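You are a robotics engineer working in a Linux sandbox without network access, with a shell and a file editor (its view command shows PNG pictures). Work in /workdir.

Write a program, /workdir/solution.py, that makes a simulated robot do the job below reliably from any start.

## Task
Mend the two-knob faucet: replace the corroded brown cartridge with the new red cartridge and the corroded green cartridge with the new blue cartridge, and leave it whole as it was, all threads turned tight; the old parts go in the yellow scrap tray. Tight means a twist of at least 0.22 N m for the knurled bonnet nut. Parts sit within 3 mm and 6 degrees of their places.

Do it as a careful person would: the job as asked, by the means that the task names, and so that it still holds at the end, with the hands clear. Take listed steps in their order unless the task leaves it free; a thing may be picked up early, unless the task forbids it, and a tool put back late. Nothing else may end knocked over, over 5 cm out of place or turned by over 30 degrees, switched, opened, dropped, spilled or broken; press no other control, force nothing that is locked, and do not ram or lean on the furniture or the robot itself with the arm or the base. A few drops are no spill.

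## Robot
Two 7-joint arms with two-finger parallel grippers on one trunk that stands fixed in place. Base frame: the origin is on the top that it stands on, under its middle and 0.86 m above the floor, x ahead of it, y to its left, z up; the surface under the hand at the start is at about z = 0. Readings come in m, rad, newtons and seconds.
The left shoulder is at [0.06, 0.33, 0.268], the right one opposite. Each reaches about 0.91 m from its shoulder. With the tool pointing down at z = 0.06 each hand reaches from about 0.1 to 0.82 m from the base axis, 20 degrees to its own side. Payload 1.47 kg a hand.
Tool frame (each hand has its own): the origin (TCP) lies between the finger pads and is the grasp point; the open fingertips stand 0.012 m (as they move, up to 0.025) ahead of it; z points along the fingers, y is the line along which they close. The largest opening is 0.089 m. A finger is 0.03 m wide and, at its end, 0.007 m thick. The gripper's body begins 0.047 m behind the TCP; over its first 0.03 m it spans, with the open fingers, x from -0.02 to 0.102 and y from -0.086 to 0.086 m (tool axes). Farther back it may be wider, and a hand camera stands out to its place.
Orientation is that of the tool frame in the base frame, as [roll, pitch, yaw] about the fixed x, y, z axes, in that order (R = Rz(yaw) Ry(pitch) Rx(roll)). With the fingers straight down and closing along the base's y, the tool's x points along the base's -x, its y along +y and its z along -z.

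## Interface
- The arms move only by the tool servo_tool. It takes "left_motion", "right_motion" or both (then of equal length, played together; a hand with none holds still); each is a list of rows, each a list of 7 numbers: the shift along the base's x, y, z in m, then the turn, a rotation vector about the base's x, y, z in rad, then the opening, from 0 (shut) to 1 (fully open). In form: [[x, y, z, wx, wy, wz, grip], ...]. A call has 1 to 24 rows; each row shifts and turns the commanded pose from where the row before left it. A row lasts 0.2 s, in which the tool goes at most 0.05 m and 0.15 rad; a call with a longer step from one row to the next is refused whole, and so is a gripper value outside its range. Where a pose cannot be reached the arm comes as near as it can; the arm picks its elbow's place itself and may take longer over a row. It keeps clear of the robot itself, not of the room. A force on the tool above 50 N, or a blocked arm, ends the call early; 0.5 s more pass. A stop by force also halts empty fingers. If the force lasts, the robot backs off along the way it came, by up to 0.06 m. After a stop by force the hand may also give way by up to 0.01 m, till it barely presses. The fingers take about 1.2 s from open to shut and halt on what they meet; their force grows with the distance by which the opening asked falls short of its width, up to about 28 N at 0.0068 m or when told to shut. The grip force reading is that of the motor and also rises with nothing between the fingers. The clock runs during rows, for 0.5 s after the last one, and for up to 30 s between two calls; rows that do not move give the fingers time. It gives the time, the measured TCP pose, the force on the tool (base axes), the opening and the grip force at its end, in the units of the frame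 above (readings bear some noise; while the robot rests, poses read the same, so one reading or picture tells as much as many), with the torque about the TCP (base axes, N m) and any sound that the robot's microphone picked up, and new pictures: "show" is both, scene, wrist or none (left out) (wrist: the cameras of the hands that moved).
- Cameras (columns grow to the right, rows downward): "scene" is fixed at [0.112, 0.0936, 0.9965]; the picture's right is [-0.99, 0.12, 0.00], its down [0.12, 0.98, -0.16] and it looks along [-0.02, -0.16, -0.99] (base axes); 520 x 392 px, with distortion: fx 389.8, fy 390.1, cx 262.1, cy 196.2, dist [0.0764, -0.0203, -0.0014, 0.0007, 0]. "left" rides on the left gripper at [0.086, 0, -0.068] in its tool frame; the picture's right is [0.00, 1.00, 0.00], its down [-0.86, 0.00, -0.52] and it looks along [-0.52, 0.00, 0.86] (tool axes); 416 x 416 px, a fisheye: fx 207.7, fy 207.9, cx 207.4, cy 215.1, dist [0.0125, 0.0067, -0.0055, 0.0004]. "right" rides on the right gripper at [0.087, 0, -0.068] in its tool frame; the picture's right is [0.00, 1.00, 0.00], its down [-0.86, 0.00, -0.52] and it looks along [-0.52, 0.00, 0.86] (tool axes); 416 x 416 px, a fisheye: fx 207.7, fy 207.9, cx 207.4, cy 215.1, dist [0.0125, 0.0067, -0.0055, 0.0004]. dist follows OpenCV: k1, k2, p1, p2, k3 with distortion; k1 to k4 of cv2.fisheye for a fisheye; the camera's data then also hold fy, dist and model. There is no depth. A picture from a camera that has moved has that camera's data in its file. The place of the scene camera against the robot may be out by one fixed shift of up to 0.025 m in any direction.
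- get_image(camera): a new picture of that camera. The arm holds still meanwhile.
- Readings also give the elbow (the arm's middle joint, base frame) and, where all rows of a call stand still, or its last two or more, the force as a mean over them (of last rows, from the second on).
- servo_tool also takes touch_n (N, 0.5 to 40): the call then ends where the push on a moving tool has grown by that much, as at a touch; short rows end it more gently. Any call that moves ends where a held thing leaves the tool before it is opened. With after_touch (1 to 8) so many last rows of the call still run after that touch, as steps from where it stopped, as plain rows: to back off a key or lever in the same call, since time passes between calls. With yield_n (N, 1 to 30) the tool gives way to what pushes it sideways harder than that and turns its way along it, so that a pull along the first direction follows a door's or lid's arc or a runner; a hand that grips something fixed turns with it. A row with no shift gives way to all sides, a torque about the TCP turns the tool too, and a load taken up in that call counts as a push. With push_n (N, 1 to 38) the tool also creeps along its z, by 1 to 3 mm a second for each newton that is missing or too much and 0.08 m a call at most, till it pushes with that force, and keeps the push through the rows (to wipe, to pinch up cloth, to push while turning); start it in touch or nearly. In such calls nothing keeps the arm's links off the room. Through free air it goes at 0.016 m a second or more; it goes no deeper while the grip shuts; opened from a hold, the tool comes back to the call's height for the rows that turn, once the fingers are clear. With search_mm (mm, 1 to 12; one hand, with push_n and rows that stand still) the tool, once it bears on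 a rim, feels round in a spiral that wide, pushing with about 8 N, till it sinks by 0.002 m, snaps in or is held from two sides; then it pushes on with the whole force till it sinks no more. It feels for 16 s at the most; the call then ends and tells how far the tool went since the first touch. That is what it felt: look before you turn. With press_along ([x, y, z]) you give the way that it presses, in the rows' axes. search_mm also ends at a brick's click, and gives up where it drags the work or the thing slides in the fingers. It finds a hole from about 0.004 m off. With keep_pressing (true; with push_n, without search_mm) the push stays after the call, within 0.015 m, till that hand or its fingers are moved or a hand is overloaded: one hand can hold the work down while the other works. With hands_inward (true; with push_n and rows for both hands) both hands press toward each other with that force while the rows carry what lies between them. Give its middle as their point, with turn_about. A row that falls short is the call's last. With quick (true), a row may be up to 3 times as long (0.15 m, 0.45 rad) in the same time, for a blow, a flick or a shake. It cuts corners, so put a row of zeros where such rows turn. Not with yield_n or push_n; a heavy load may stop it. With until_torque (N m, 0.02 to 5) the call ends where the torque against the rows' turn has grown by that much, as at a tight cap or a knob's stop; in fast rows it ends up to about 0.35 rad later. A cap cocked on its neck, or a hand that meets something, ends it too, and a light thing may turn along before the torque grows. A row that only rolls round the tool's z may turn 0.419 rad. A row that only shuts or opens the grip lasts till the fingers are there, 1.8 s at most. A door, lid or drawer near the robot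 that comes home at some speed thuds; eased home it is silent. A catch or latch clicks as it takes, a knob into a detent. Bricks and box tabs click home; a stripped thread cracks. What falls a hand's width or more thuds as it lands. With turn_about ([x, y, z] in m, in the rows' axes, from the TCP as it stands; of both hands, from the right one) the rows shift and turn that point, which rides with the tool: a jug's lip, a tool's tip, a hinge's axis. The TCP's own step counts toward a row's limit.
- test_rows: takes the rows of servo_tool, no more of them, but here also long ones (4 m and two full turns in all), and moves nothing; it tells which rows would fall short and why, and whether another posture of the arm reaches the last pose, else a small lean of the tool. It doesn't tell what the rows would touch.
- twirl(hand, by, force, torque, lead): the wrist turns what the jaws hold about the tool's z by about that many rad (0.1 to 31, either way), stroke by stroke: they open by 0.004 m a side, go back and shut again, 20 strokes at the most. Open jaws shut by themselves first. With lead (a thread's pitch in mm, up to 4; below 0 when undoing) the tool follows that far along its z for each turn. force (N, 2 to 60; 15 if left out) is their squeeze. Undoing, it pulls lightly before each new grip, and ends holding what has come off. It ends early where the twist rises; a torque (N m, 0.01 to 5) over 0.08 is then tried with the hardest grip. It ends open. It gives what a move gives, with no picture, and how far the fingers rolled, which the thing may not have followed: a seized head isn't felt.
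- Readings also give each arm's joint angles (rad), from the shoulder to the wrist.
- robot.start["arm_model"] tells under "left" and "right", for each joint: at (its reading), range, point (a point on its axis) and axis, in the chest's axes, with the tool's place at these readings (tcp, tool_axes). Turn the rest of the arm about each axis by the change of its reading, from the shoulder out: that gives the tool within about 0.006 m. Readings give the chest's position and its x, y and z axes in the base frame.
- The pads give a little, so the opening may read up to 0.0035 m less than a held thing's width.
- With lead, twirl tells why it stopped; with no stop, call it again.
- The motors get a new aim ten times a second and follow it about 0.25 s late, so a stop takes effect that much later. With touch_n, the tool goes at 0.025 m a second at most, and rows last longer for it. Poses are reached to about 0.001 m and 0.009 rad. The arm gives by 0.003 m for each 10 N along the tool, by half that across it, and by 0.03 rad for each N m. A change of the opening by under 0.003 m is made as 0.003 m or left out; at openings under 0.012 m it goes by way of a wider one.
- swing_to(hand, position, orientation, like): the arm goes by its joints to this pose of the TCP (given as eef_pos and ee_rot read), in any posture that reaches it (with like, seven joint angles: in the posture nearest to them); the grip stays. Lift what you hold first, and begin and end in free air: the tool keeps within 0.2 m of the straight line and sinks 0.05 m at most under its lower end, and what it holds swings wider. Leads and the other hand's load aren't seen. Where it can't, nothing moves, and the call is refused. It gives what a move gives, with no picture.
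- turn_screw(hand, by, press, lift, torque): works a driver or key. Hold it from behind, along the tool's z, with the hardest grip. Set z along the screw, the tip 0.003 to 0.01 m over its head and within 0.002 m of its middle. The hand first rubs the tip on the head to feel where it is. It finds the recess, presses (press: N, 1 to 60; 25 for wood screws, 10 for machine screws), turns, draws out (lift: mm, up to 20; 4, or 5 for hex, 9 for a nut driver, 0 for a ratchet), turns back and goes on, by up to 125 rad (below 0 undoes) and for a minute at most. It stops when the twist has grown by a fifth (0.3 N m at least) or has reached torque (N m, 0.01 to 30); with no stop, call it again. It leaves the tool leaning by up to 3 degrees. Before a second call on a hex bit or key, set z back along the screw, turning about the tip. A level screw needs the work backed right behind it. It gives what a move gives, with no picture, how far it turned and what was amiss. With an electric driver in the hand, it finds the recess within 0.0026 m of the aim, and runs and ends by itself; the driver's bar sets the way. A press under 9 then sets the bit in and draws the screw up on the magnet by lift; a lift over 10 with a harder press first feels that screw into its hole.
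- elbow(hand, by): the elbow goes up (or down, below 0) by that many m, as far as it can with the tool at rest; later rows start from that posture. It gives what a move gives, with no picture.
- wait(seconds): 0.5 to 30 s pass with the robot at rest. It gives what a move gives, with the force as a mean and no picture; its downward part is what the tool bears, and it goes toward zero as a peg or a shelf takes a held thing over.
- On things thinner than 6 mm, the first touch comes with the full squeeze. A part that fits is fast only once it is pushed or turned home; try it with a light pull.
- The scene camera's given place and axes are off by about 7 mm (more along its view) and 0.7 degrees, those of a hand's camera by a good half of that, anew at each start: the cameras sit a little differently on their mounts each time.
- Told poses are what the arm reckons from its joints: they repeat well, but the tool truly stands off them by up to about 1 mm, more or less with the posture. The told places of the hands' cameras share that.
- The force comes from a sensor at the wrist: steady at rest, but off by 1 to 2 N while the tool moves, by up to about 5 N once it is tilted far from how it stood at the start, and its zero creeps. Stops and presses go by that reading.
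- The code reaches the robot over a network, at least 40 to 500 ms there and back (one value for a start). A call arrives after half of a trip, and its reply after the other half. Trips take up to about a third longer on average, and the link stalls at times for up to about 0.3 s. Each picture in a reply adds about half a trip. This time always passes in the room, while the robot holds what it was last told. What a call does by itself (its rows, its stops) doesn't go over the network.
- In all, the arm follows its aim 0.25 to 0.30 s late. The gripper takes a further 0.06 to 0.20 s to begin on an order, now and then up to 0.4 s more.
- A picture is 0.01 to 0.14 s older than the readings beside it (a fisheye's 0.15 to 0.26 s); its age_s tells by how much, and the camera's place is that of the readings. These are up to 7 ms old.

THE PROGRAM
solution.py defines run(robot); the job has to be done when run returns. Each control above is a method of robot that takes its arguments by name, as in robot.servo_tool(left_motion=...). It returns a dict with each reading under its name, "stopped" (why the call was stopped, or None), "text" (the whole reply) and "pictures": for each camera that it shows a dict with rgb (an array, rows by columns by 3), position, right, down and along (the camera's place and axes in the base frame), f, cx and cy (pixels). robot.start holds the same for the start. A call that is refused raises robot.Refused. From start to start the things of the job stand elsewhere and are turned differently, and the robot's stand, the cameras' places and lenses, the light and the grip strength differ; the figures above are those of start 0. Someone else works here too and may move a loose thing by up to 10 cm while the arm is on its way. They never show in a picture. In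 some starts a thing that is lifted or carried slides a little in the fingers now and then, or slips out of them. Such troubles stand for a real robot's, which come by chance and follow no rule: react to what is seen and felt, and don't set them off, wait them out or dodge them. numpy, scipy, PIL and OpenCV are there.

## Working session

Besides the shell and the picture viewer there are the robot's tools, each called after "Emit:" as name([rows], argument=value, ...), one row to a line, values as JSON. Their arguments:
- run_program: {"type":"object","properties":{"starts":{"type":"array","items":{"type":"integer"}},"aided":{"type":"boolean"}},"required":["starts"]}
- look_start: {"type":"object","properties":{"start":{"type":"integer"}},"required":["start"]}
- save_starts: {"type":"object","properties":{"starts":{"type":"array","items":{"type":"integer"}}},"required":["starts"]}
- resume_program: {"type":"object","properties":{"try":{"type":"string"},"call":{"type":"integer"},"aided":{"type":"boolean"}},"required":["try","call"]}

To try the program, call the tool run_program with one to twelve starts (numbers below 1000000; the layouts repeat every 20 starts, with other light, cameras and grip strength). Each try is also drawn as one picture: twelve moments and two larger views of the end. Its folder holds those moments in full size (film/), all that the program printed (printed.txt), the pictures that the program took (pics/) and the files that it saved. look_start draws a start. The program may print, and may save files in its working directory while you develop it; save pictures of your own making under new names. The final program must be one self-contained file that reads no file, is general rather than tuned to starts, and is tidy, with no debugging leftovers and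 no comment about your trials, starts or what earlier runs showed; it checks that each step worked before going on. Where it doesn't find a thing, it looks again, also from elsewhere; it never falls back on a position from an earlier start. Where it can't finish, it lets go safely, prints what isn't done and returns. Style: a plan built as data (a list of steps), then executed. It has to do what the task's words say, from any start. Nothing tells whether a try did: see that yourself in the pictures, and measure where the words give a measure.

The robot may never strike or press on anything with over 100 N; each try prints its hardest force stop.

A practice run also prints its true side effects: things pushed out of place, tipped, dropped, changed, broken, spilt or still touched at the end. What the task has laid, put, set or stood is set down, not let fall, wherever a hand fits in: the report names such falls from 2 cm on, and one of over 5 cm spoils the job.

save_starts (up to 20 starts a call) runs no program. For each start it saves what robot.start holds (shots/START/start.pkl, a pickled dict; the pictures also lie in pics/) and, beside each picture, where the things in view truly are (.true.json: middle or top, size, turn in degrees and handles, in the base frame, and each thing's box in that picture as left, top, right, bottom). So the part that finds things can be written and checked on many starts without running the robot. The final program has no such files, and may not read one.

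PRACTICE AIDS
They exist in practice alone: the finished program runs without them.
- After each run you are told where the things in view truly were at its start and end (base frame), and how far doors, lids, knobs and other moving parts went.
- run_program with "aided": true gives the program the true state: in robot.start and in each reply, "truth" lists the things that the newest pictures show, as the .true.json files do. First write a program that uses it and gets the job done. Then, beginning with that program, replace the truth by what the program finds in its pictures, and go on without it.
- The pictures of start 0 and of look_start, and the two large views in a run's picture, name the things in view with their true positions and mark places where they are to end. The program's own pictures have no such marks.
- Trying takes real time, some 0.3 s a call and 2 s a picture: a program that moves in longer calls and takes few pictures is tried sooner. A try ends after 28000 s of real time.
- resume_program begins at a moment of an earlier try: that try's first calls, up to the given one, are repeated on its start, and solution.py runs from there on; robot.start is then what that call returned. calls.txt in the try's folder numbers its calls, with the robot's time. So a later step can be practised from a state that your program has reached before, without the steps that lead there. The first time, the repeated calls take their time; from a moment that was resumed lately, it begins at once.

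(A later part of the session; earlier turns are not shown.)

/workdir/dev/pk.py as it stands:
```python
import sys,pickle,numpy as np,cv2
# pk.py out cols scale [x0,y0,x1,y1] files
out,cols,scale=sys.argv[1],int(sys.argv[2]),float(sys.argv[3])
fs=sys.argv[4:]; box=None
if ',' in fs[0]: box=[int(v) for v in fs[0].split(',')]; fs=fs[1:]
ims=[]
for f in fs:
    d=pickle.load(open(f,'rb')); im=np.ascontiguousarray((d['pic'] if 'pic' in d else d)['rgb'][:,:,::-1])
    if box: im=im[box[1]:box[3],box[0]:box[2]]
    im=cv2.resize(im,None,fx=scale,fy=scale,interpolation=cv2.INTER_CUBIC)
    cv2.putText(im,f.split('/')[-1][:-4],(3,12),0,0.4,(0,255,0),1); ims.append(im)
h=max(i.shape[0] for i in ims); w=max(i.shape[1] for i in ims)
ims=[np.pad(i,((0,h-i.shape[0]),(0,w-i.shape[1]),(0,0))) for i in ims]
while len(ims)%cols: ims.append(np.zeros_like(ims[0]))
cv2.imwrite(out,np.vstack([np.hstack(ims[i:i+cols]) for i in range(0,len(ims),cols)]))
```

```bash
cd /workdir && cat dev/exp7.py; cat dev/exp10.py | head -150
```

```text
def C(n): return vec(*TRUTH[n]['centre'])
def go(a,p,r,gap=None):
    a.swing(p,r,a.chain.posture(p,r))
def held(a,tag,name):
    snap(a,tag)
    c=[v for v in a.readings['truth'] if v['name']==name]
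    if c:
        v=min(c,key=lambda v:np.linalg.norm(vec(*v['centre'])-a.pos))
        log('HELD',tag,name,np.round(a.rot.T@(vec(*v['centre'])-a.pos)*1000,1),'tilt',v['tilt'],'yaw',v['yaw'],'gap',a.gap)
    else: log('HELD',tag,name,'not seen',a.gap)
def setdown(a,p,z,gap,name):
    r=a.aim_rot
    a.path([(at_height(p,a.aim[2]),r),(at_height(p,z+0.015),r)]); say(a,'over'); held(a,'preset',name)
    a.shift(vec(0,0,-0.03),touch_n=2.5); say(a,'set')
    pose=(a.pos,a.rot)
    a.jaws(gap); a.move(at_height(a.aim,0.17)); snap(a,'parked',name)
    return pose
def stroke_start(a,p,j7):
    r=turn(a.chain.forward(a.joints)[3][6],j7-a.joints[6])@a.aim_rot
    n=math.ceil(abs(j7-a.joints[6])/0.41)
    ax=-UP if a.side=='right' else UP
    a.play([[0,0,0,*(ax*(j7-a.joints[6])/n),a.opening]]*n)
def run(robot):
    try: job(robot)
    except Exception: traceback.print_exc()
def job(robot):
    t0=time.time()
    rd=dict(robot.start); tr(rd)
    L,R=Arm(robot,rd,'left'),Arm(robot,rd,'right')
    names={'left':'red faucet knob','right':'blue faucet knob'}
    kn={s:C(n) for s,n in names.items()}
    F=at_height((kn['left']+kn['right'])/2,0)
    park={}
    for W,H in ((R,L),(L,R)):
        s=1 if H is L else -1
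        Rw=down(s*math.pi/2); Rh=turn((1,0,0),-s*0.45)@down(-s*math.pi/2)
        ph=at_height(kn[H.side]+vec(0,s*(0 if H is L else 0.004),0),0.122 if H is L else 0.089)-Rh@vec(0.015,0,0.025)
        go(H,ph+vec(0,s*0.05,0.1),Rh); go(W,at_height(kn[W.side],0.21)+vec(0,-s*0.03,0),Rw)
        H.move(ph+vec(0,0,0.035),Rh,gap=0.0 if H is L else 0.022)
        H.move(ph+vec(0,0,0.006),Rh)
        W.move(at_height(kn[W.side],0.17),Rw,gap=0.056); snap(W,'knob')
        W.move(at_height(kn[W.side],0.118),Rw); say(W)
        H.shift(vec(0,0,-0.02),touch_n=3); say(H,'touch')
        H.play([[0]*6+[H.opening]]*6,push_n=25,keep_pressing=True,press_along=[0,0,-1]); say(H,'press')
        W.jaws(0); say(W,'shut'); held(W,'grip',names[W.side])
        for i in range(6):
            W.shift(vec(0,0,0.005),step=0.0025); say(W,'pull'); log('     H',H.force,H.pos)
        W.move(at_height(W.aim,0.16)); say(W,'up')
        H.resume(); H.path([(H.aim+vec(0,s*0.005,0.04),Rh),(H.aim+vec(0,s*0.2,0.12),Rh)]); say(H,'left')
        held(W,'up',names[W.side])
        park[W.side]=setdown(W,F+vec(-0.1,0.0 if W is R else 0.09,0),0.041,0.056,names[W.side])
        W.move(vec(0.3,-s*0.25,0.25))
    go(L,vec(0.3,0.45,0.33),DOWN)
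    a=R
    go(a,at_height(F+vec(-0.012,0,0),0.22),DOWN); snap(a,'cover','cover','body')
    F=at_height(C('chrome spout cover')+vec(0.034,0,0),0)
    a.move(at_height(F+vec(-0.012,0,0),0.135),DOWN,gap=0.045); a.jaws(0); say(a,'cover grip'); held(a,'grip','chrome spout cover')
    a.shift(vec(0,0,0.085),step=0.015); held(a,'up','chrome spout cover')
    park['cover']=setdown(a,F+vec(0.0,-0.37,0),0.091,0.045,'chrome spout cover')
    a.move(at_height(a.aim,0.2))
    for k,(s,old,new) in enumerate(((1,'corroded brown cartridge','new red cartridge'),(-1,'corroded green cartridge','new blue cartridge'))):
        go(a,at_height(F+vec(0.03,s*0.051,0),0.17),DOWN); snap(a,'body','body','nut','corr')
        B=at_height(C(old),0)
        a.path([(at_height(B,0.14),DOWN),(at_height(B,0.091),DOWN)],gap=0.05); snap(a,'nut')
        tot=0
        for i in range(7):
            stroke_start(a,B,2.8); a.move(at_height(B,0.091+tot*0.00024)); a.jaws(0); say(a,'nut grip')
            if i==0:
                for j in range(5):
                    a.play([[0,0,0,0,0,0.04,0]]); say(a,'  break')
            for j in range(3):
                try: a.play([[0,0,0.00015,0,0,0.4,0]]*4 if j else [[0,0,0.00015,0,0,0.4,0]]*5)
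                except robot.Refused as e: log('refused',e); a.play([[0,0,0,0,0,0.4,0]]*4)
                say(a,'  turn')
            tot+=5.2+0.2*(i==0)
            z0=a.pos[2]; a.shift(vec(0,0,0.003)); say(a,'  tug')
            if a.force[2]>-2.5: break
            a.jaws(0.05)
        log('TURNED',tot)
        a.move(at_height(a.aim,0.16),step=0.015); held(a,'up','knurled bonnet nut')
        stroke_start(a,B,-1.5)
        pn=setdown(a,F+vec(-0.1,-0.07,0),0.04,0.055,'knurled bonnet nut')
        go(a,at_height(B,0.17),DOWN); a.move(at_height(B,0.107),DOWN,gap=0.035); a.jaws(0); say(a,'old grip'); held(a,'grip',old)
        for j in range(3): a.shift(vec(0,0,0.008),step=0.004); say(a,'pull')
        a.move(at_height(a.aim,0.18)); held(a,'up',old)
        setdown(a,C('yellow scrap tray')+vec(0.02*s,-0.015,0),0.071,0.035,old)
        c=C(new); go(a,at_height(c+vec(0.04,0,0),0.17),DOWN); snap(a,'new','new'); c=C(new)
        a.path([(at_height(c,0.13),DOWN),(c+vec(0,0,0.025),DOWN)],gap=0.04); snap(a,'pre',new); a.jaws(0); say(a,'new grip'); held(a,'grip',new)
        a.move(at_height(a.aim,0.18)); held(a,'up',new)
        off=vec(0.002,0.0,0)*k
        a.path([(at_height(B+off,0.18),DOWN),(at_height(B+off,0.14),DOWN)]); held(a,'over',new); say(a,'over')
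        a.shift(vec(0,0,-0.04),touch_n=3); say(a,'insert')
        a.play([[0]*7]*3,push_n=10,search_mm=4); say(a,'search')
        a.jaws(0.035); a.move(at_height(a.aim,0.17)); snap(a,'inserted',new,'body')
        a.path([(at_height(pn[0],0.17),pn[1]),(at_height(pn[0],0.08),pn[1])],gap=0.055); snap(a,'nutpark','nut')
        a.move(pn[0]); a.jaws(0); say(a,'nut regrip'); held(a,'grip','knurled bonnet nut')
        a.move(at_height(a.aim,0.16)); stroke_start(a,B,-2.8)
        a.move(at_height(B,0.16)); held(a,'over','knurled bonnet nut'); a.move(at_height(B,0.125))
        a.shift(vec(0,0,-0.04),touch_n=3); say(a,'nut on')
        a.play([[0]*7]*3,push_n=5,search_mm=3); say(a,'search'); snap(a,'nuton','nut')
        done=False; tot=0
        for i in range(8):
            for j in range(4):
                fast=tot<14
                a.play([[0,0,-0.0001,0,0,-0.35,0]]*4 if fast else [[0,0,-0.00002,0,0,-0.07,0]]*20,until_torque=0.15); say(a,'  screw %.1f'%tot); tot+=1.4
                if rd['stopped']: done=True; break
            if done: break
            a.jaws(0.05); z=a.pos[2]; snap(a,'screwing','nut'); stroke_start(a,B,-2.8); a.move(at_height(B,z)); a.jaws(0); say(a,'regrip')
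        for j in range(12):
            a.play([[0,0,0,0,0,-0.015,0]]); say(a,'  tighten')
            if abs(a.torque[2])>0.32: break
        a.jaws(0.05); a.move(at_height(a.aim,0.18)); snap(a,'tight','nut','body')
    pc=park['cover']; go(a,at_height(pc[0],0.2),pc[1]); snap(a,'coverpark','cover')
    a.move(*pc,gap=0.045); a.jaws(0); held(a,'grip','chrome spout cover')
    a.move(at_height(a.aim,0.22)); F=at_height(C('faucet body'),0); Rc=down(math.radians(TRUTH['faucet body']['yaw']+90))
    a.move(at_height(F+vec(-0.012,0,0),0.22),Rc); held(a,'over','chrome spout cover')
    a.shift(vec(0,0,-0.1),touch_n=3); say(a,'cover on')
    a.play([[0]*7]*3,push_n=8,search_mm=4); say(a,'search')
    a.jaws(0.045); a.move(at_height(a.aim,0.21)); snap(a,'covered','cover','body','new')
    for W,new in ((R,'new blue cartridge'),(L,'new red cartridge')):
        p,r=park[W.side]; go(W,at_height(p,0.2),r); W.move(at_height(p,0.1),gap=0.056); snap(W,'knobpark','knob')
        W.move(p); W.jaws(0); held(W,'grip',names[W.side]); W.move(at_height(W.aim,0.18))
        B=C(new); W.move(at_height(B,0.18)); held(W,'over',names[W.side]); W.move(at_height(B,0.148))
        W.shift(vec(0,0,-0.035),touch_n=4); say(W,'knob on')
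        W.play([[0]*7]*3,push_n=30,search_mm=4); say(W,'search')
        W.shift(vec(0,0,0.004)); say(W,'tug')
        W.jaws(0.056); W.move(at_height(W.aim,0.2)); snap(W,'done','knob','body')
        W.move(vec(0.3,0.4 if W is L else -0.35,0.3))
    print('real',time.time()-t0)
def settle(a,p,r=None,n=2):
    r=a.aim_rot if r is None else r
    a.move(p,r)
    for i in range(n):
        e=p-a.pos
        if np.linalg.norm(e[:2])<0.0005: break
        a.play([[*(0.7*e),0,0,0,a.opening]])
def job(robot):
    global T0
    rd=boot(robot,15)
    a=Arm(robot,rd,'right'); a.opening=0.05/FULL_GAP
    G=vec(0.315+0.022,-0.399,0); name='chrome spout cover'
    p=vec(0.3,0,0.24); a.swing(p,DOWN,a.chain.posture(p,DOWN)); log(a.joints); say(a); a.move(at_height(G,0.2),DOWN); log(a.joints); snap(a,'c','cover')
    settle(a,at_height(G,0.091),DOWN); a.jaws(0); held(a,'grip',name)
    a.move(at_height(G,0.22)); B=vec(0.336-0.012,-0.03,0); a.move(at_height(B,0.22))
    for off in [(0,0,0),(1.5,0,0),(0,-2,0),(0,0,2),(-2,2,-2),(3,0,0),(0,0,0)]:
        log('====',off); r=down(math.radians(-0.7+off[2]))
        settle(a,at_height(B+vec(*off)/1000,0.21),r); held(a,'over',name)
        a.shift(vec(0,0,-0.08),touch_n=2.5); say(a,'touch')
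        for i in range(3):
            if a.pos[2]<0.138: break
            a.play([[0]*7]*3,push_n=8,search_mm=3); say(a,'search')
        held(a,'on',name)
        if NS[0]<16:
            a.shift(vec(0,0,0.21-a.pos[2]),step=0.008); say(a,'up')
    a.jaws(0.045); a.move(at_height(a.aim,0.21),DOWN); snap(a,'covered','cover','body','new red')
    name='red faucet knob'; K=vec(0.236,0.06,0); r=down(-math.pi/2)
    a.swing(at_height(K,0.23),r,a.chain.posture(at_height(K,0.23),r)); log(a.joints); a.move(at_height(K,0.21),r,gap=0.056); a.move(at_height(K,0.1)); snap(a,'k','red f'); K=at_height(C(name),0)
    settle(a,at_height(K,0.0405)); a.jaws(0); held(a,'grip',name)
    a.move(at_height(K,0.17)); B=vec(0.336,0.021,0); a.move(at_height(vec(0.336,0.06,0),0.17)); 
    for off in [(2,0,0),(0,-2,0),(-2,2,0),(0,0,0)]:
        log('====',off)
        settle(a,at_height(B+vec(*off)/1000,0.146),r); held(a,'over',name)
        a.shift(vec(0,0,-0.035),touch_n=2.5); say(a,'touch')
        if a.pos[2]>0.128: a.play([[0]*7]*3,push_n=8,search_mm=3); say(a,'search')
        held(a,'on',name)
        if off!=(0,0,0): a.shift(vec(0,0,0.15-a.pos[2]),step=0.004,yield_n=1.5); say(a,'up')
    for i in range(3):
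        a.play([[0]*7]*8,push_n=(15,28,36)[i],yield_n=1.5); say(a,'push')
    a.resume(); a.shift(vec(0,0,0.002)); say(a,'relax'); a.shift(vec(0,0,0.003)); say(a,'tug'); a.shift(vec(0,0,0.002)); say(a,'tug')
    a.jaws(0.056); a.move(at_height(a.aim,0.2)); snap(a,'done','red f','body','cover')
```

View /workdir/start0/pics/000_scene.png

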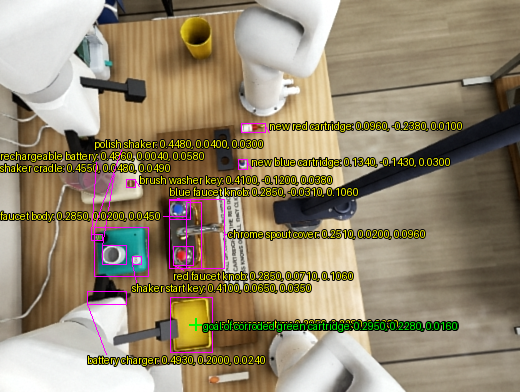

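```bash
cd /workdir && ls runs; ls runs/009_start0 2>/dev/null | head -80; ls runs/009_*; python3 - <<'E'
import json,glob
d=json.load(open(glob.glob('shots/0/pics/*scene.true.json')[0]))
d=d if isinstance(d,list) else d['things']
for t in d: print({k:v for k,v in t.items() if k!='box'})
E
```

```text
002_start14
003_start0
004_start0
005_start0
006_start0
007_start0
008_start1
008_start2
008_start3
008_start6
009_start11
009_start15
009_start26
009_start28
009_start6
009_start8
010_start15
011_start15
012_start15
013_start15
014_start0
runs/009_start11:
calls.txt
film
film.png
log.txt
pics
printed.txt
s001_knob.pkl
s002_grip.pkl
s003_up.pkl
s004_preset.pkl
s005_parked.pkl
s006_knob.pkl
s007_grip.pkl
s008_up.pkl
s009_preset.pkl
s010_parked.pkl
s011_cover.pkl
s012_grip.pkl
s013_up.pkl
s014_preset.pkl
s015_parked.pkl
s016_body.pkl
s017_nut.pkl
s018_up.pkl
s019_preset.pkl
s020_parked.pkl
s021_grip.pkl
s022_up.pkl
s023_preset.pkl
s024_parked.pkl
s025_new.pkl
s026_pre.pkl
s027_grip.pkl
s028_up.pkl
s029_over.pkl
s030_inserted.pkl
s031_nutpark.pkl
s032_grip.pkl
s033_over.pkl
s034_nuton.pkl
s035_screwing.pkl
s036_screwing.pkl
s037_screwing.pkl
s038_screwing.pkl
s039_screwing.pkl
s040_screwing.pkl
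s041_screwing.pkl
s042_screwing.pkl
s043_tight.pkl
s044_body.pkl
s045_nut.pkl
s046_up.pkl
s047_preset.pkl
s048_parked.pkl
s049_grip.pkl
s050_up.pkl
s051_preset.pkl
s052_parked.pkl
s053_new.pkl
s054_pre.pkl
s055_grip.pkl
s056_up.pkl
s057_over.pkl
s058_inserted.pkl
s059_nutpark.pkl
s060_grip.pkl
s061_over.pkl
s062_nuton.pkl
s063_screwing.pkl
s064_tight.pkl
s065_coverpark.pkl
s066_grip.pkl
s067_over.pkl
s068_covered.pkl
s069_knobpark.pkl
s070_grip.pkl
s071_over.pkl
s072_done.pkl
s073_knobpark.pkl
s074_grip.pkl
s075_over.pkl
s076_done.pkl
solution.py

runs/009_start15:
calls.txt
film
film.png
log.txt
pics
printed.txt
s001_knob.pkl
s002_grip.pkl
s003_up.pkl
s004_preset.pkl
s005_parked.pkl
s006_knob.pkl
s007_grip.pkl
s008_up.pkl
s009_preset.pkl
s010_parked.pkl
s011_cover.pkl
s012_grip.pkl
s013_up.pkl
s014_preset.pkl
s015_parked.pkl
s016_body.pkl
s017_nut.pkl
s018_up.pkl
s019_preset.pkl
s020_parked.pkl
s021_grip.pkl
s022_up.pkl
s023_preset.pkl
s024_parked.pkl
s025_new.pkl
s026_pre.pkl
s027_grip.pkl
s028_up.pkl
s029_over.pkl
s030_inserted.pkl
s031_nutpark.pkl
s032_grip.pkl
s033_over.pkl
s034_nuton.pkl
s035_screwing.pkl
s036_screwing.pkl
s037_screwing.pkl
s038_screwing.pkl
s039_screwing.pkl
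s040_screwing.pkl
s041_screwing.pkl
s042_screwing.pkl
s043_tight.pkl
s044_body.pkl
s045_nut.pkl
s046_up.pkl
s047_preset.pkl
s048_parked.pkl
s049_grip.pkl
s050_up.pkl
s051_preset.pkl
s052_parked.pkl
s053_new.pkl
s054_pre.pkl
s055_grip.pkl
s056_up.pkl
s057_over.pkl
s058_inserted.pkl
s059_nutpark.pkl
s060_grip.pkl
s061_over.pkl
s062_nuton.pkl
s063_screwing.pkl
s064_screwing.pkl
s065_screwing.pkl
s066_screwing.pkl
s067_screwing.pkl
s068_screwing.pkl
s069_screwing.pkl
s070_screwing.pkl
s071_tight.pkl
s072_coverpark.pkl
s073_grip.pkl
s074_over.pkl
s075_covered.pkl
solution.py

runs/009_start26:
calls.txt
film
film.png
log.txt
pics
printed.txt
s001_knob.pkl
s002_grip.pkl
s003_up.pkl
s004_preset.pkl
s005_parked.pkl
s006_knob.pkl
s007_grip.pkl
s008_up.pkl
s009_preset.pkl
s010_parked.pkl
s011_cover.pkl
s012_grip.pkl
s013_up.pkl
s014_preset.pkl
s015_parked.pkl
s016_body.pkl
s017_nut.pkl
s018_up.pkl
s019_preset.pkl
s020_parked.pkl
s021_grip.pkl
s022_up.pkl
s023_preset.pkl
s024_parked.pkl
s025_new.pkl
s026_pre.pkl
s027_grip.pkl
s028_up.pkl
s029_over.pkl
s030_inserted.pkl
s031_nutpark.pkl
s032_grip.pkl
s033_over.pkl
s034_nuton.pkl
s035_screwing.pkl
s036_tight.pkl
s037_body.pkl
s038_nut.pkl
s039_up.pkl
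s040_preset.pkl
s041_parked.pkl
s042_grip.pkl
s043_up.pkl
s044_preset.pkl
s045_parked.pkl
s046_new.pkl
s047_pre.pkl
s048_grip.pkl
s049_up.pkl
s050_over.pkl
s051_inserted.pkl
s052_nutpark.pkl
s053_grip.pkl
s054_over.pkl
s055_nuton.pkl
s056_screwing.pkl
s057_screwing.pkl
s058_screwing.pkl
s059_tight.pkl
s060_coverpark.pkl
s061_grip.pkl
s062_over.pkl
s063_covered.pkl
s064_knobpark.pkl
s065_grip.pkl
s066_over.pkl
s067_done.pkl
s068_knobpark.pkl
s069_grip.pkl
s070_over.pkl
s071_done.pkl
solution.py

runs/009_start28:
calls.txt
film
film.png
log.txt
pics
printed.txt
s001_knob.pkl
s002_grip.pkl
s003_up.pkl
s004_preset.pkl
s005_parked.pkl
s006_knob.pkl
s007_grip.pkl
s008_up.pkl
s009_preset.pkl
s010_parked.pkl
s011_cover.pkl
s012_grip.pkl
s013_up.pkl
s014_preset.pkl
s015_parked.pkl
s016_body.pkl
s017_nut.pkl
s018_up.pkl
s019_preset.pkl
s020_parked.pkl
s021_grip.pkl
s022_up.pkl
s023_preset.pkl
s024_parked.pkl
s025_new.pkl
s026_pre.pkl
s027_grip.pkl
s028_up.pkl
s029_over.pkl
s030_inserted.pkl
s031_nutpark.pkl
s032_grip.pkl
s033_over.pkl
s034_nuton.pkl
s035_screwing.pkl
s036_screwing.pkl
s037_screwing.pkl
s038_screwing.pkl
s039_screwing.pkl
s040_screwing.pkl
s041_screwing.pkl
s042_screwing.pkl
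s043_tight.pkl
s044_body.pkl
s045_nut.pkl
s046_up.pkl
s047_preset.pkl
s048_parked.pkl
s049_grip.pkl
s050_up.pkl
s051_preset.pkl
s052_parked.pkl
s053_new.pkl
s054_pre.pkl
s055_grip.pkl
s056_up.pkl
s057_over.pkl
s058_inserted.pkl
s059_nutpark.pkl
s060_grip.pkl
s061_over.pkl
s062_nuton.pkl
s063_screwing.pkl
s064_tight.pkl
s065_coverpark.pkl
s066_grip.pkl
s067_over.pkl
s068_covered.pkl
s069_knobpark.pkl
s070_grip.pkl
s071_over.pkl
s072_done.pkl
s073_knobpark.pkl
s074_grip.pkl
s075_over.pkl
s076_done.pkl
solution.py

runs/009_start6:
calls.txt
film
film.png
log.txt
pics
printed.txt
s001_knob.pkl
s002_grip.pkl
s003_up.pkl
s004_preset.pkl
s005_parked.pkl
s006_knob.pkl
s007_grip.pkl
s008_up.pkl
s009_preset.pkl
s010_parked.pkl
s011_cover.pkl
s012_grip.pkl
s013_up.pkl
s014_preset.pkl
s015_parked.pkl
s016_body.pkl
solution.py

runs/009_start8:
calls.txt
film
film.png
log.txt
pics
printed.txt
s001_knob.pkl
s002_grip.pkl
s003_up.pkl
s004_preset.pkl
s005_parked.pkl
s006_knob.pkl
s007_grip.pkl
s008_up.pkl
s009_preset.pkl
s010_parked.pkl
s011_cover.pkl
s012_grip.pkl
s013_up.pkl
s014_preset.pkl
s015_parked.pkl
s016_body.pkl
s017_nut.pkl
s018_up.pkl
s019_preset.pkl
s020_parked.pkl
s021_grip.pkl
s022_up.pkl
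s023_preset.pkl
s024_parked.pkl
s025_new.pkl
s026_pre.pkl
s027_grip.pkl
s028_up.pkl
s029_over.pkl
s030_inserted.pkl
s031_nutpark.pkl
s032_grip.pkl
s033_over.pkl
s034_nuton.pkl
s035_screwing.pkl
s036_screwing.pkl
s037_screwing.pkl
s038_screwing.pkl
s039_screwing.pkl
s040_screwing.pkl
s041_screwing.pkl
s042_screwing.pkl
s043_tight.pkl
s044_body.pkl
s045_nut.pkl
s046_up.pkl
s047_preset.pkl
s048_parked.pkl
s049_grip.pkl
s050_up.pkl
s051_preset.pkl
s052_parked.pkl
s053_new.pkl
s054_pre.pkl
s055_grip.pkl
s056_up.pkl
s057_over.pkl
s058_inserted.pkl
s059_nutpark.pkl
s060_grip.pkl
s061_over.pkl
s062_nuton.pkl
s063_screwing.pkl
s064_screwing.pkl
s065_screwing.pkl
s066_screwing.pkl
s067_tight.pkl
s068_coverpark.pkl
s069_grip.pkl
s070_over.pkl
s071_covered.pkl
s072_knobpark.pkl
s073_grip.pkl
s074_over.pkl
s075_done.pkl
s076_knobpark.pkl
s077_grip.pkl
s078_over.pkl
s079_done.pkl
solution.py
{'name': 'new red cartridge', 'centre': [0.096, -0.238, 0.01], 'size': [0.02, 0.02, 0.06], 'yaw': -89.0, 'tilt': 90, 'foot_top_z': [-0.002, 0.021]}
{'name': 'new blue cartridge', 'centre': [0.134, -0.143, 0.03], 'size': [0.02, 0.02, 0.06], 'yaw': 150.0, 'tilt': 0, 'foot_top_z': [0.0, 0.06]}
{'name': 'chrome spout cover', 'centre': [0.251, 0.02, 0.096], 'size': [0.156, 0.123, 0.104], 'yaw': -90.0, 'tilt': 0, 'foot_top_z': [0.044, 0.148]}
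{'name': 'red faucet knob', 'centre': [0.285, 0.071, 0.106], 'size': [0.041, 0.041, 0.032], 'yaw': -90.0, 'tilt': 0, 'foot_top_z': [0.09, 0.122]}
{'name': 'blue faucet knob', 'centre': [0.285, -0.031, 0.106], 'size': [0.041, 0.041, 0.032], 'yaw': -90.0, 'tilt': 0, 'foot_top_z': [0.09, 0.122]}
{'name': 'scrap', 'top': [0.295, 0.228, 0.016], 'size': [0.104, 0.079], 'yaw': -90.0}
{'name': 'yellow scrap tray', 'centre': [0.295, 0.228, 0.023], 'size': [0.11, 0.085, 0.022], 'yaw': -90.0, 'tilt': 0, 'foot_top_z': [0.012, 0.034]}
{'name': 'shaker start key', 'centre': [0.41, 0.065, 0.035], 'moves': 'slides', 'axis': [0.0, 0.0, -1.0], 'now': -0.0, 'shut_open': [0.0, 0.003]}
{'name': 'shaker cradle', 'centre': [0.455, 0.048, 0.049], 'moves': 'turns', 'axis': [1.0, 0.0, 0.0], 'pivot': [0.455, 0.048, 0.037], 'now': -0.0, 'shut_open': [0.0, 8.0]}
{'name': 'faucet body', 'centre': [0.285, 0.02, 0.045], 'size': [0.16, 0.058, 0.062], 'yaw': -90.0, 'tilt': 0, 'foot_top_z': [0.014, 0.076]}
{'name': 'brush washer key', 'centre': [0.41, -0.12, 0.038], 'moves': 'slides', 'axis': [0.0, 0.0, -1.0], 'now': -0.0, 'shut_open': [0.0, 0.003]}
{'name': 'battery charger', 'centre': [0.493, 0.2, 0.024], 'size': [0.132, 0.085, 0.047], 'yaw': -90.0, 'tilt': 0, 'foot_top_z': [0.0, 0.047]}
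{'name': 'rechargeable battery', 'centre': [0.486, 0.004, 0.058], 'size': [0.014, 0.014, 0.048], 'yaw': 0.0, 'tilt': 0, 'foot_top_z': [0.034, 0.083]}
{'name': 'brush washer plug', 'centre': [0.676, 0.16, 0.192], 'size': [0.028, 0.04, 0.028], 'yaw': -90.0, 'tilt': 90, 'foot_top_z': [0.172, 0.212]}
{'name': 'battery charger plug', 'centre': [0.676, 0.22, 0.192], 'size': [0.028, 0.04, 0.028], 'yaw': -90.0, 'tilt': 90, 'foot_top_z': [0.172, 0.212]}
{'name': 'polish shaker', 'centre': [0.448, 0.04, 0.03], 'size': [0.11, 0.115, 0.059], 'yaw': -90.0, 'tilt': 0, 'foot_top_z': [0.0, 0.059]}
```

```bash
cd /workdir && python3 dev/pk.py dev/m.png 4 1 runs/009_start11/s00{1,5}_*.pkl runs/009_start11/s01{1,5,6}_*.pkl runs/009_start11/s02{0,4,5,8,9}_*.pkl runs/009_start11/s03{0,1,3}_*.pkl runs/009_start11/s06{5,7,8}_*.pkl
```

```text
(no output)
```

View /workdir/dev/m.png

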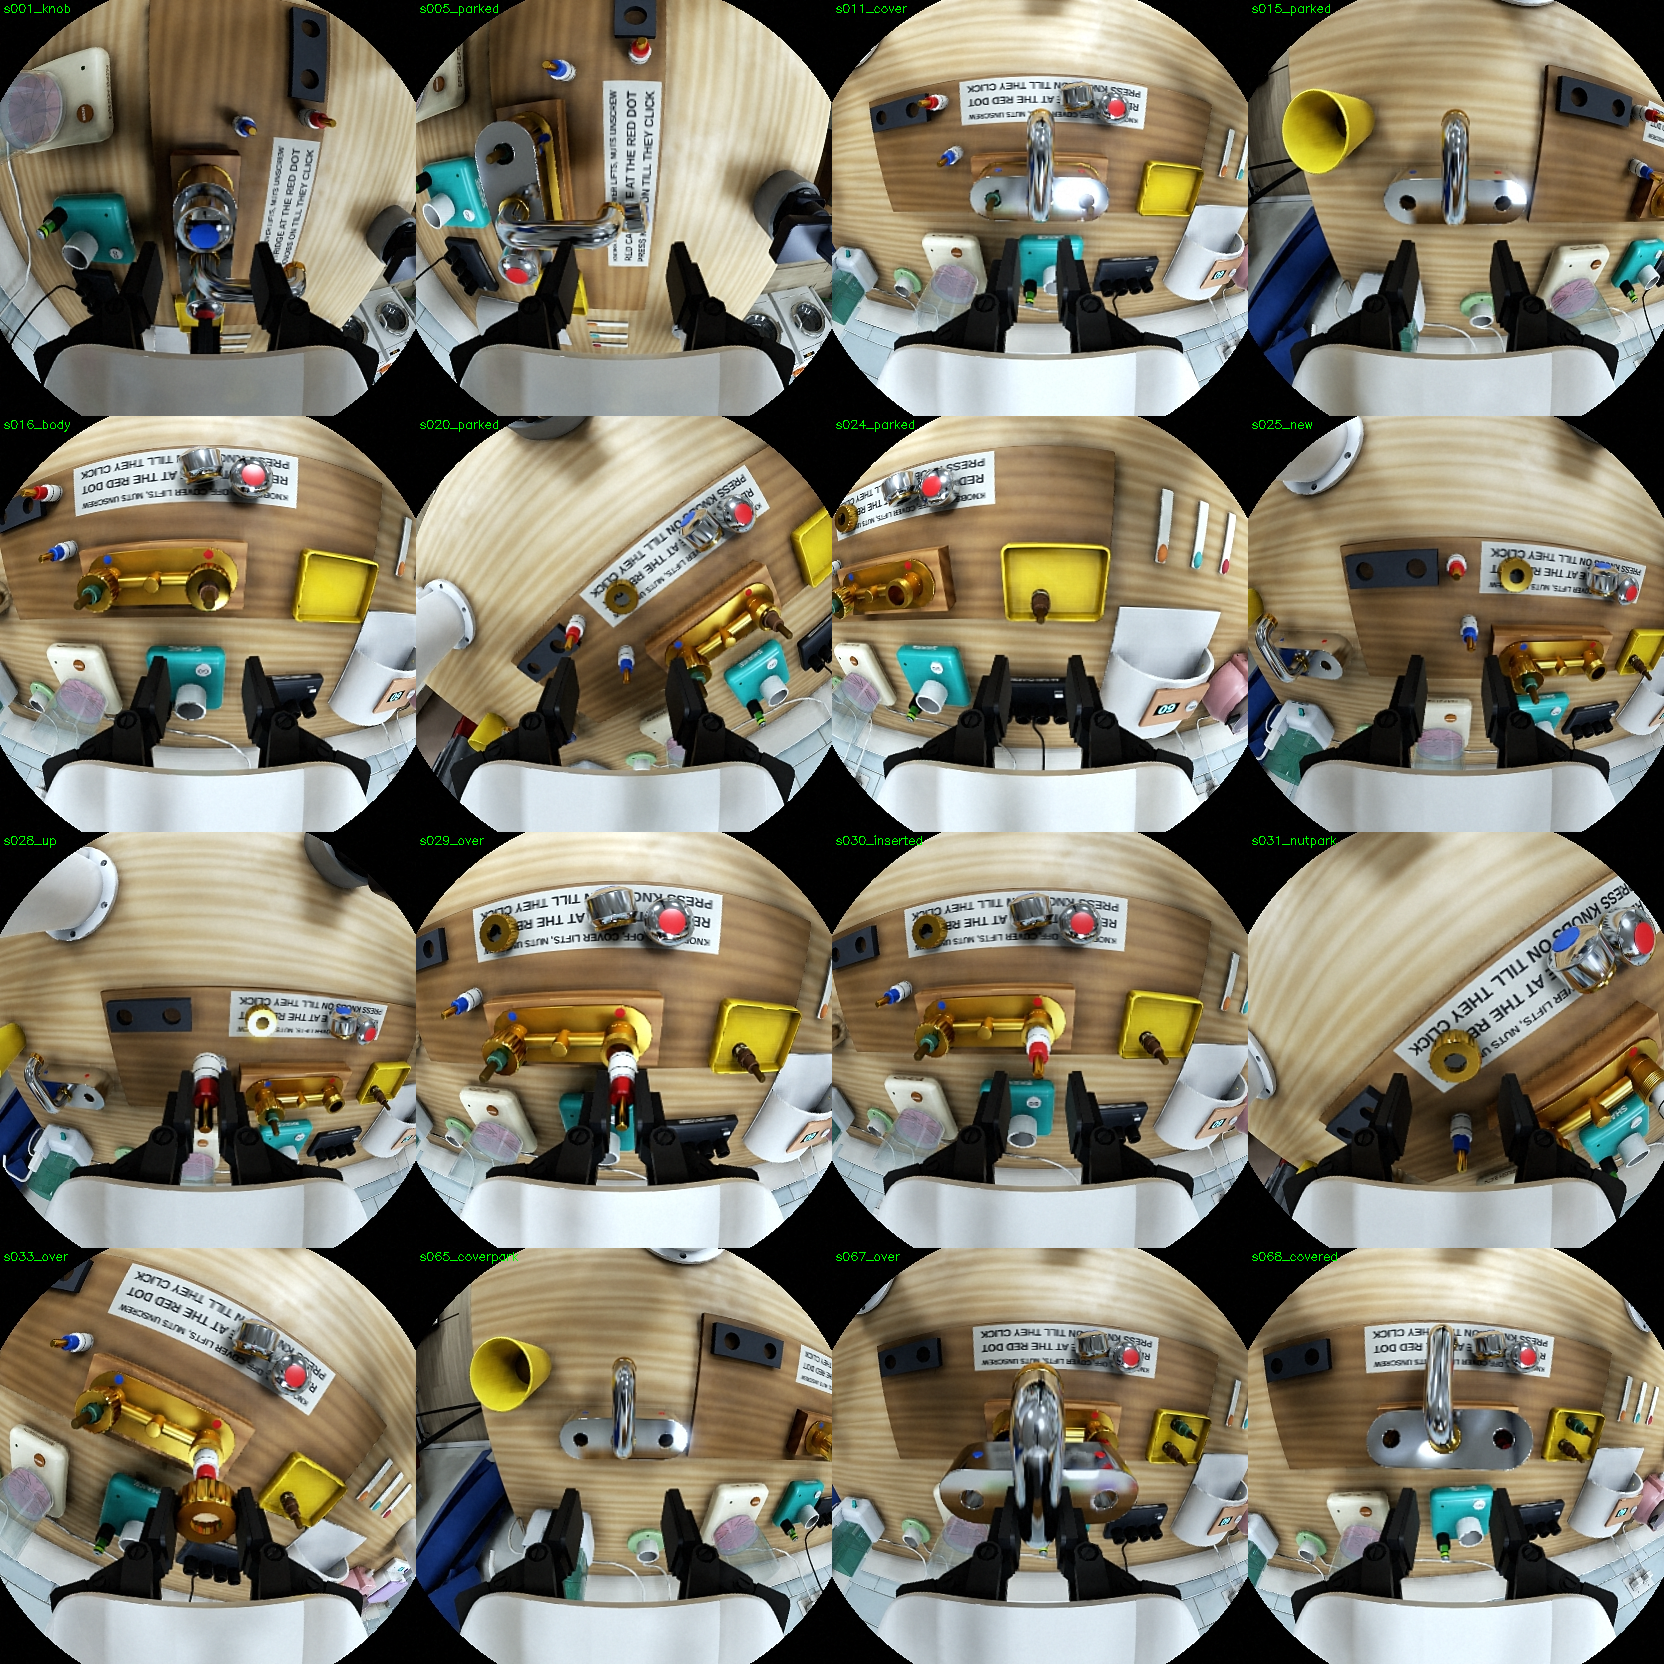

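```bash
cd /workdir && python3 dev/pk.py dev/m.png 4 2.6 130,130,290,320 runs/009_start11/s0{22,24,50,52}_*.pkl runs/009_start26/s0{22,24,43,45}_*.pkl; grep -c refused runs/009_*/log.txt; python3 - <<'E'
import pickle,numpy as np
np.set_printoptions(precision=3,suppress=True,linewidth=200)
s=pickle.load(open('shots/0/start.pkl','rb'))
for side in ('left','right'):
    m=s['arm_model'][side]
    for k in m: print(side,k,np.array(m[k]).tolist())
for n in range(20):
    s=pickle.load(open(f'shots/{n}/start.pkl','rb')); print(n,s['left_eef_pos'],s['right_eef_pos'],s['left_ee_rot'],s['right_ee_rot'],list(s['pictures']))
E
```

```text
runs/009_start11/log.txt:0
runs/009_start15/log.txt:0
runs/009_start26/log.txt:0
runs/009_start28/log.txt:0
runs/009_start6/log.txt:0
runs/009_start8/log.txt:0
left at [0.9231, -0.55571, -0.3262, 2.2239, -0.17052, 1.45159, -2.47749]
left range [[-3.05433, 3.05433], [-2.02458, 2.05949], [-3.05433, 3.05433], [-0.05236, 3.15905], [-3.05433, 3.05433], [-1.65806, 3.10669], [-3.05433, 3.05433]]
left point [[0.06, 0.33, 0.0], [0.06, 0.33, 0.0], [-0.0333, 0.4533, 0.2489], [0.0056, 0.4297, 0.2752], [0.2888, 0.225, 0.3102], [0.2888, 0.225, 0.3102], [0.3486, 0.1781, 0.2131]]
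left axis [[0.0, 0.0, -1.0], [0.7974, 0.6034, 0.0], [0.3183, -0.4207, -0.8495], [0.5912, 0.7886, -0.169], [-0.782, 0.6118, 0.1193], [0.6161, 0.7876, -0.0005], [0.0005, 0.0002, 1.0]]
left slides [False, False, False, False, False, False, False]
left tcp [0.3485, 0.1781, 0.0633]
left tool_axes [[-1.0, -0.0003, 0.0005], [-0.0003, 1.0, -0.0002], [-0.0005, -0.0002, -1.0]]
right at [1.05174, -0.48869, -0.38589, 2.05617, -0.17837, 1.54235, -2.43124]
right range [[-3.05433, 3.05433], [-2.02458, 2.05949], [-3.05433, 3.05433], [-0.05236, 3.15905], [-3.05433, 3.05433], [-1.65806, 3.10669], [-3.05433, 3.05433]]
right point [[0.06, -0.33, 0.0], [0.06, -0.33, 0.0], [-0.0082, -0.4494, 0.2587], [0.0302, -0.422, 0.2816], [0.2999, -0.2072, 0.3485], [0.2999, -0.2072, 0.3485], [0.3575, -0.1575, 0.2516]]
right axis [[0.0, 0.0, 1.0], [-0.8683, 0.4961, 0.0], [-0.2329, -0.4076, 0.8829], [-0.6396, 0.7481, 0.1767], [0.7566, 0.6533, -0.0272], [-0.6535, 0.7569, -0.0007], [0.0014, 0.0002, -1.0]]
right slides [False, False, False, False, False, False, False]
right tcp [0.3578, -0.1575, 0.1018]
right tool_axes [[-1.0, -0.0019, -0.0014], [-0.0019, 1.0, 0.0002], [0.0014, 0.0002, -1.0]]
0 [0.3484, 0.1781, 0.3313] [0.3577, -0.1575, 0.3698] [-3.141, 0.0, -3.142] [3.141, 0.002, -3.14] ['scene', 'right', 'left']
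1 [0.402, 0.2284, 0.3277] [0.3811, -0.0912, 0.3589] [3.14, 0.0, -3.142] [-3.14, 0.0, -3.142] ['scene', 'right', 'left']
2 [0.3325, 0.2073, 0.3687] [0.3706, -0.1267, 0.3643] [3.142, 0.0, -3.141] [3.14, 0.0, 3.141] ['scene', 'right', 'left']
3 [0.3522, 0.3002, 0.369] [0.3188, -0.0306, 0.3778] [-3.141, 0.002, 3.141] [3.142, 0.0, 3.141] ['scene', 'right', 'left']
4 [0.3743, 0.1157, 0.3142] [0.4133, -0.2087, 0.281] [-3.142, 0.0, -3.141] [3.141, 0.0, 3.141] ['scene', 'right', 'left']
5 [0.3642, 0.1427, 0.3472] [0.4279, -0.2675, 0.295] [3.141, 0.0, -3.142] [-3.142, 0.0, -3.142] ['scene', 'right', 'left']
6 [0.382, 0.088, 0.3802] [0.4036, -0.2805, 0.3465] [-3.141, 0.0, -3.14] [-3.141, -0.002, 3.142] ['scene', 'right', 'left']
7 [0.389, 0.0499, 0.3275] [0.4252, -0.2664, 0.3031] [-3.14, 0.0, -3.14] [3.142, 0.0, 3.142] ['scene', 'right', 'left']
8 [0.3785, 0.0986, 0.3404] [0.3797, -0.2642, 0.3417] [-3.141, 0.0, 3.141] [3.141, 0.002, -3.141] ['scene', 'right', 'left']
9 [0.402, 0.2291, 0.2799] [0.447, -0.1194, 0.2815] [3.14, 0.002, -3.142] [3.141, 0.002, -3.141] ['scene', 'right', 'left']
10 [0.4307, 0.4638, 0.3713] [0.3897, -0.0387, 0.2994] [-3.141, 0.0, -3.142] [3.141, 0.0, 3.141] ['scene', 'right', 'left']
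11 [0.3691, 0.1315, 0.3123] [0.3846, -0.2577, 0.3304] [-3.14, 0.0, -3.14] [3.138, 0.002, 3.14] ['scene', 'right', 'left']
12 [0.4051, 0.2235, 0.3062] [0.3696, -0.1295, 0.3254] [3.138, 0.0, 3.138] [3.142, 0.0, -3.142] ['scene', 'right', 'left']
13 [0.3653, 0.1394, 0.3608] [0.4065, -0.2936, 0.3859] [3.141, -0.002, -3.142] [-3.14, 0.0, -3.141] ['scene', 'right', 'left']
14 [0.3825, 0.0828, 0.3578] [0.4357, -0.3169, 0.2764] [-3.141, 0.0, 3.14] [3.141, 0.0, -3.142] ['scene', 'right', 'left']
15 [0.3838, 0.0744, 0.3341] [0.3461, -0.1831, 0.3299] [-3.141, -0.002, 3.142] [3.142, 0.0, -3.142] ['scene', 'right', 'left']
16 [0.3371, 0.1993, 0.3677] [0.3176, -0.0426, 0.3764] [3.14, -0.002, -3.142] [3.142, 0.0, -3.142] ['scene', 'right', 'left']
17 [0.3799, 0.2642, 0.3115] [0.4621, -0.0282, 0.3402] [3.142, 0.002, -3.141] [3.141, 0.0, 3.141] ['scene', 'right', 'left']
18 [0.4365, 0.1544, 0.2937] [0.3508, -0.173, 0.3462] [-3.142, 0.0, -3.141] [-3.142, 0.0, -3.142] ['scene', 'right', 'left']
19 [0.3679, 0.1344, 0.3384] [0.3675, -0.135, 0.3806] [-3.14, 0.0, 3.141] [-3.141, 0.0, -3.141] ['scene', 'right', 'left']
```

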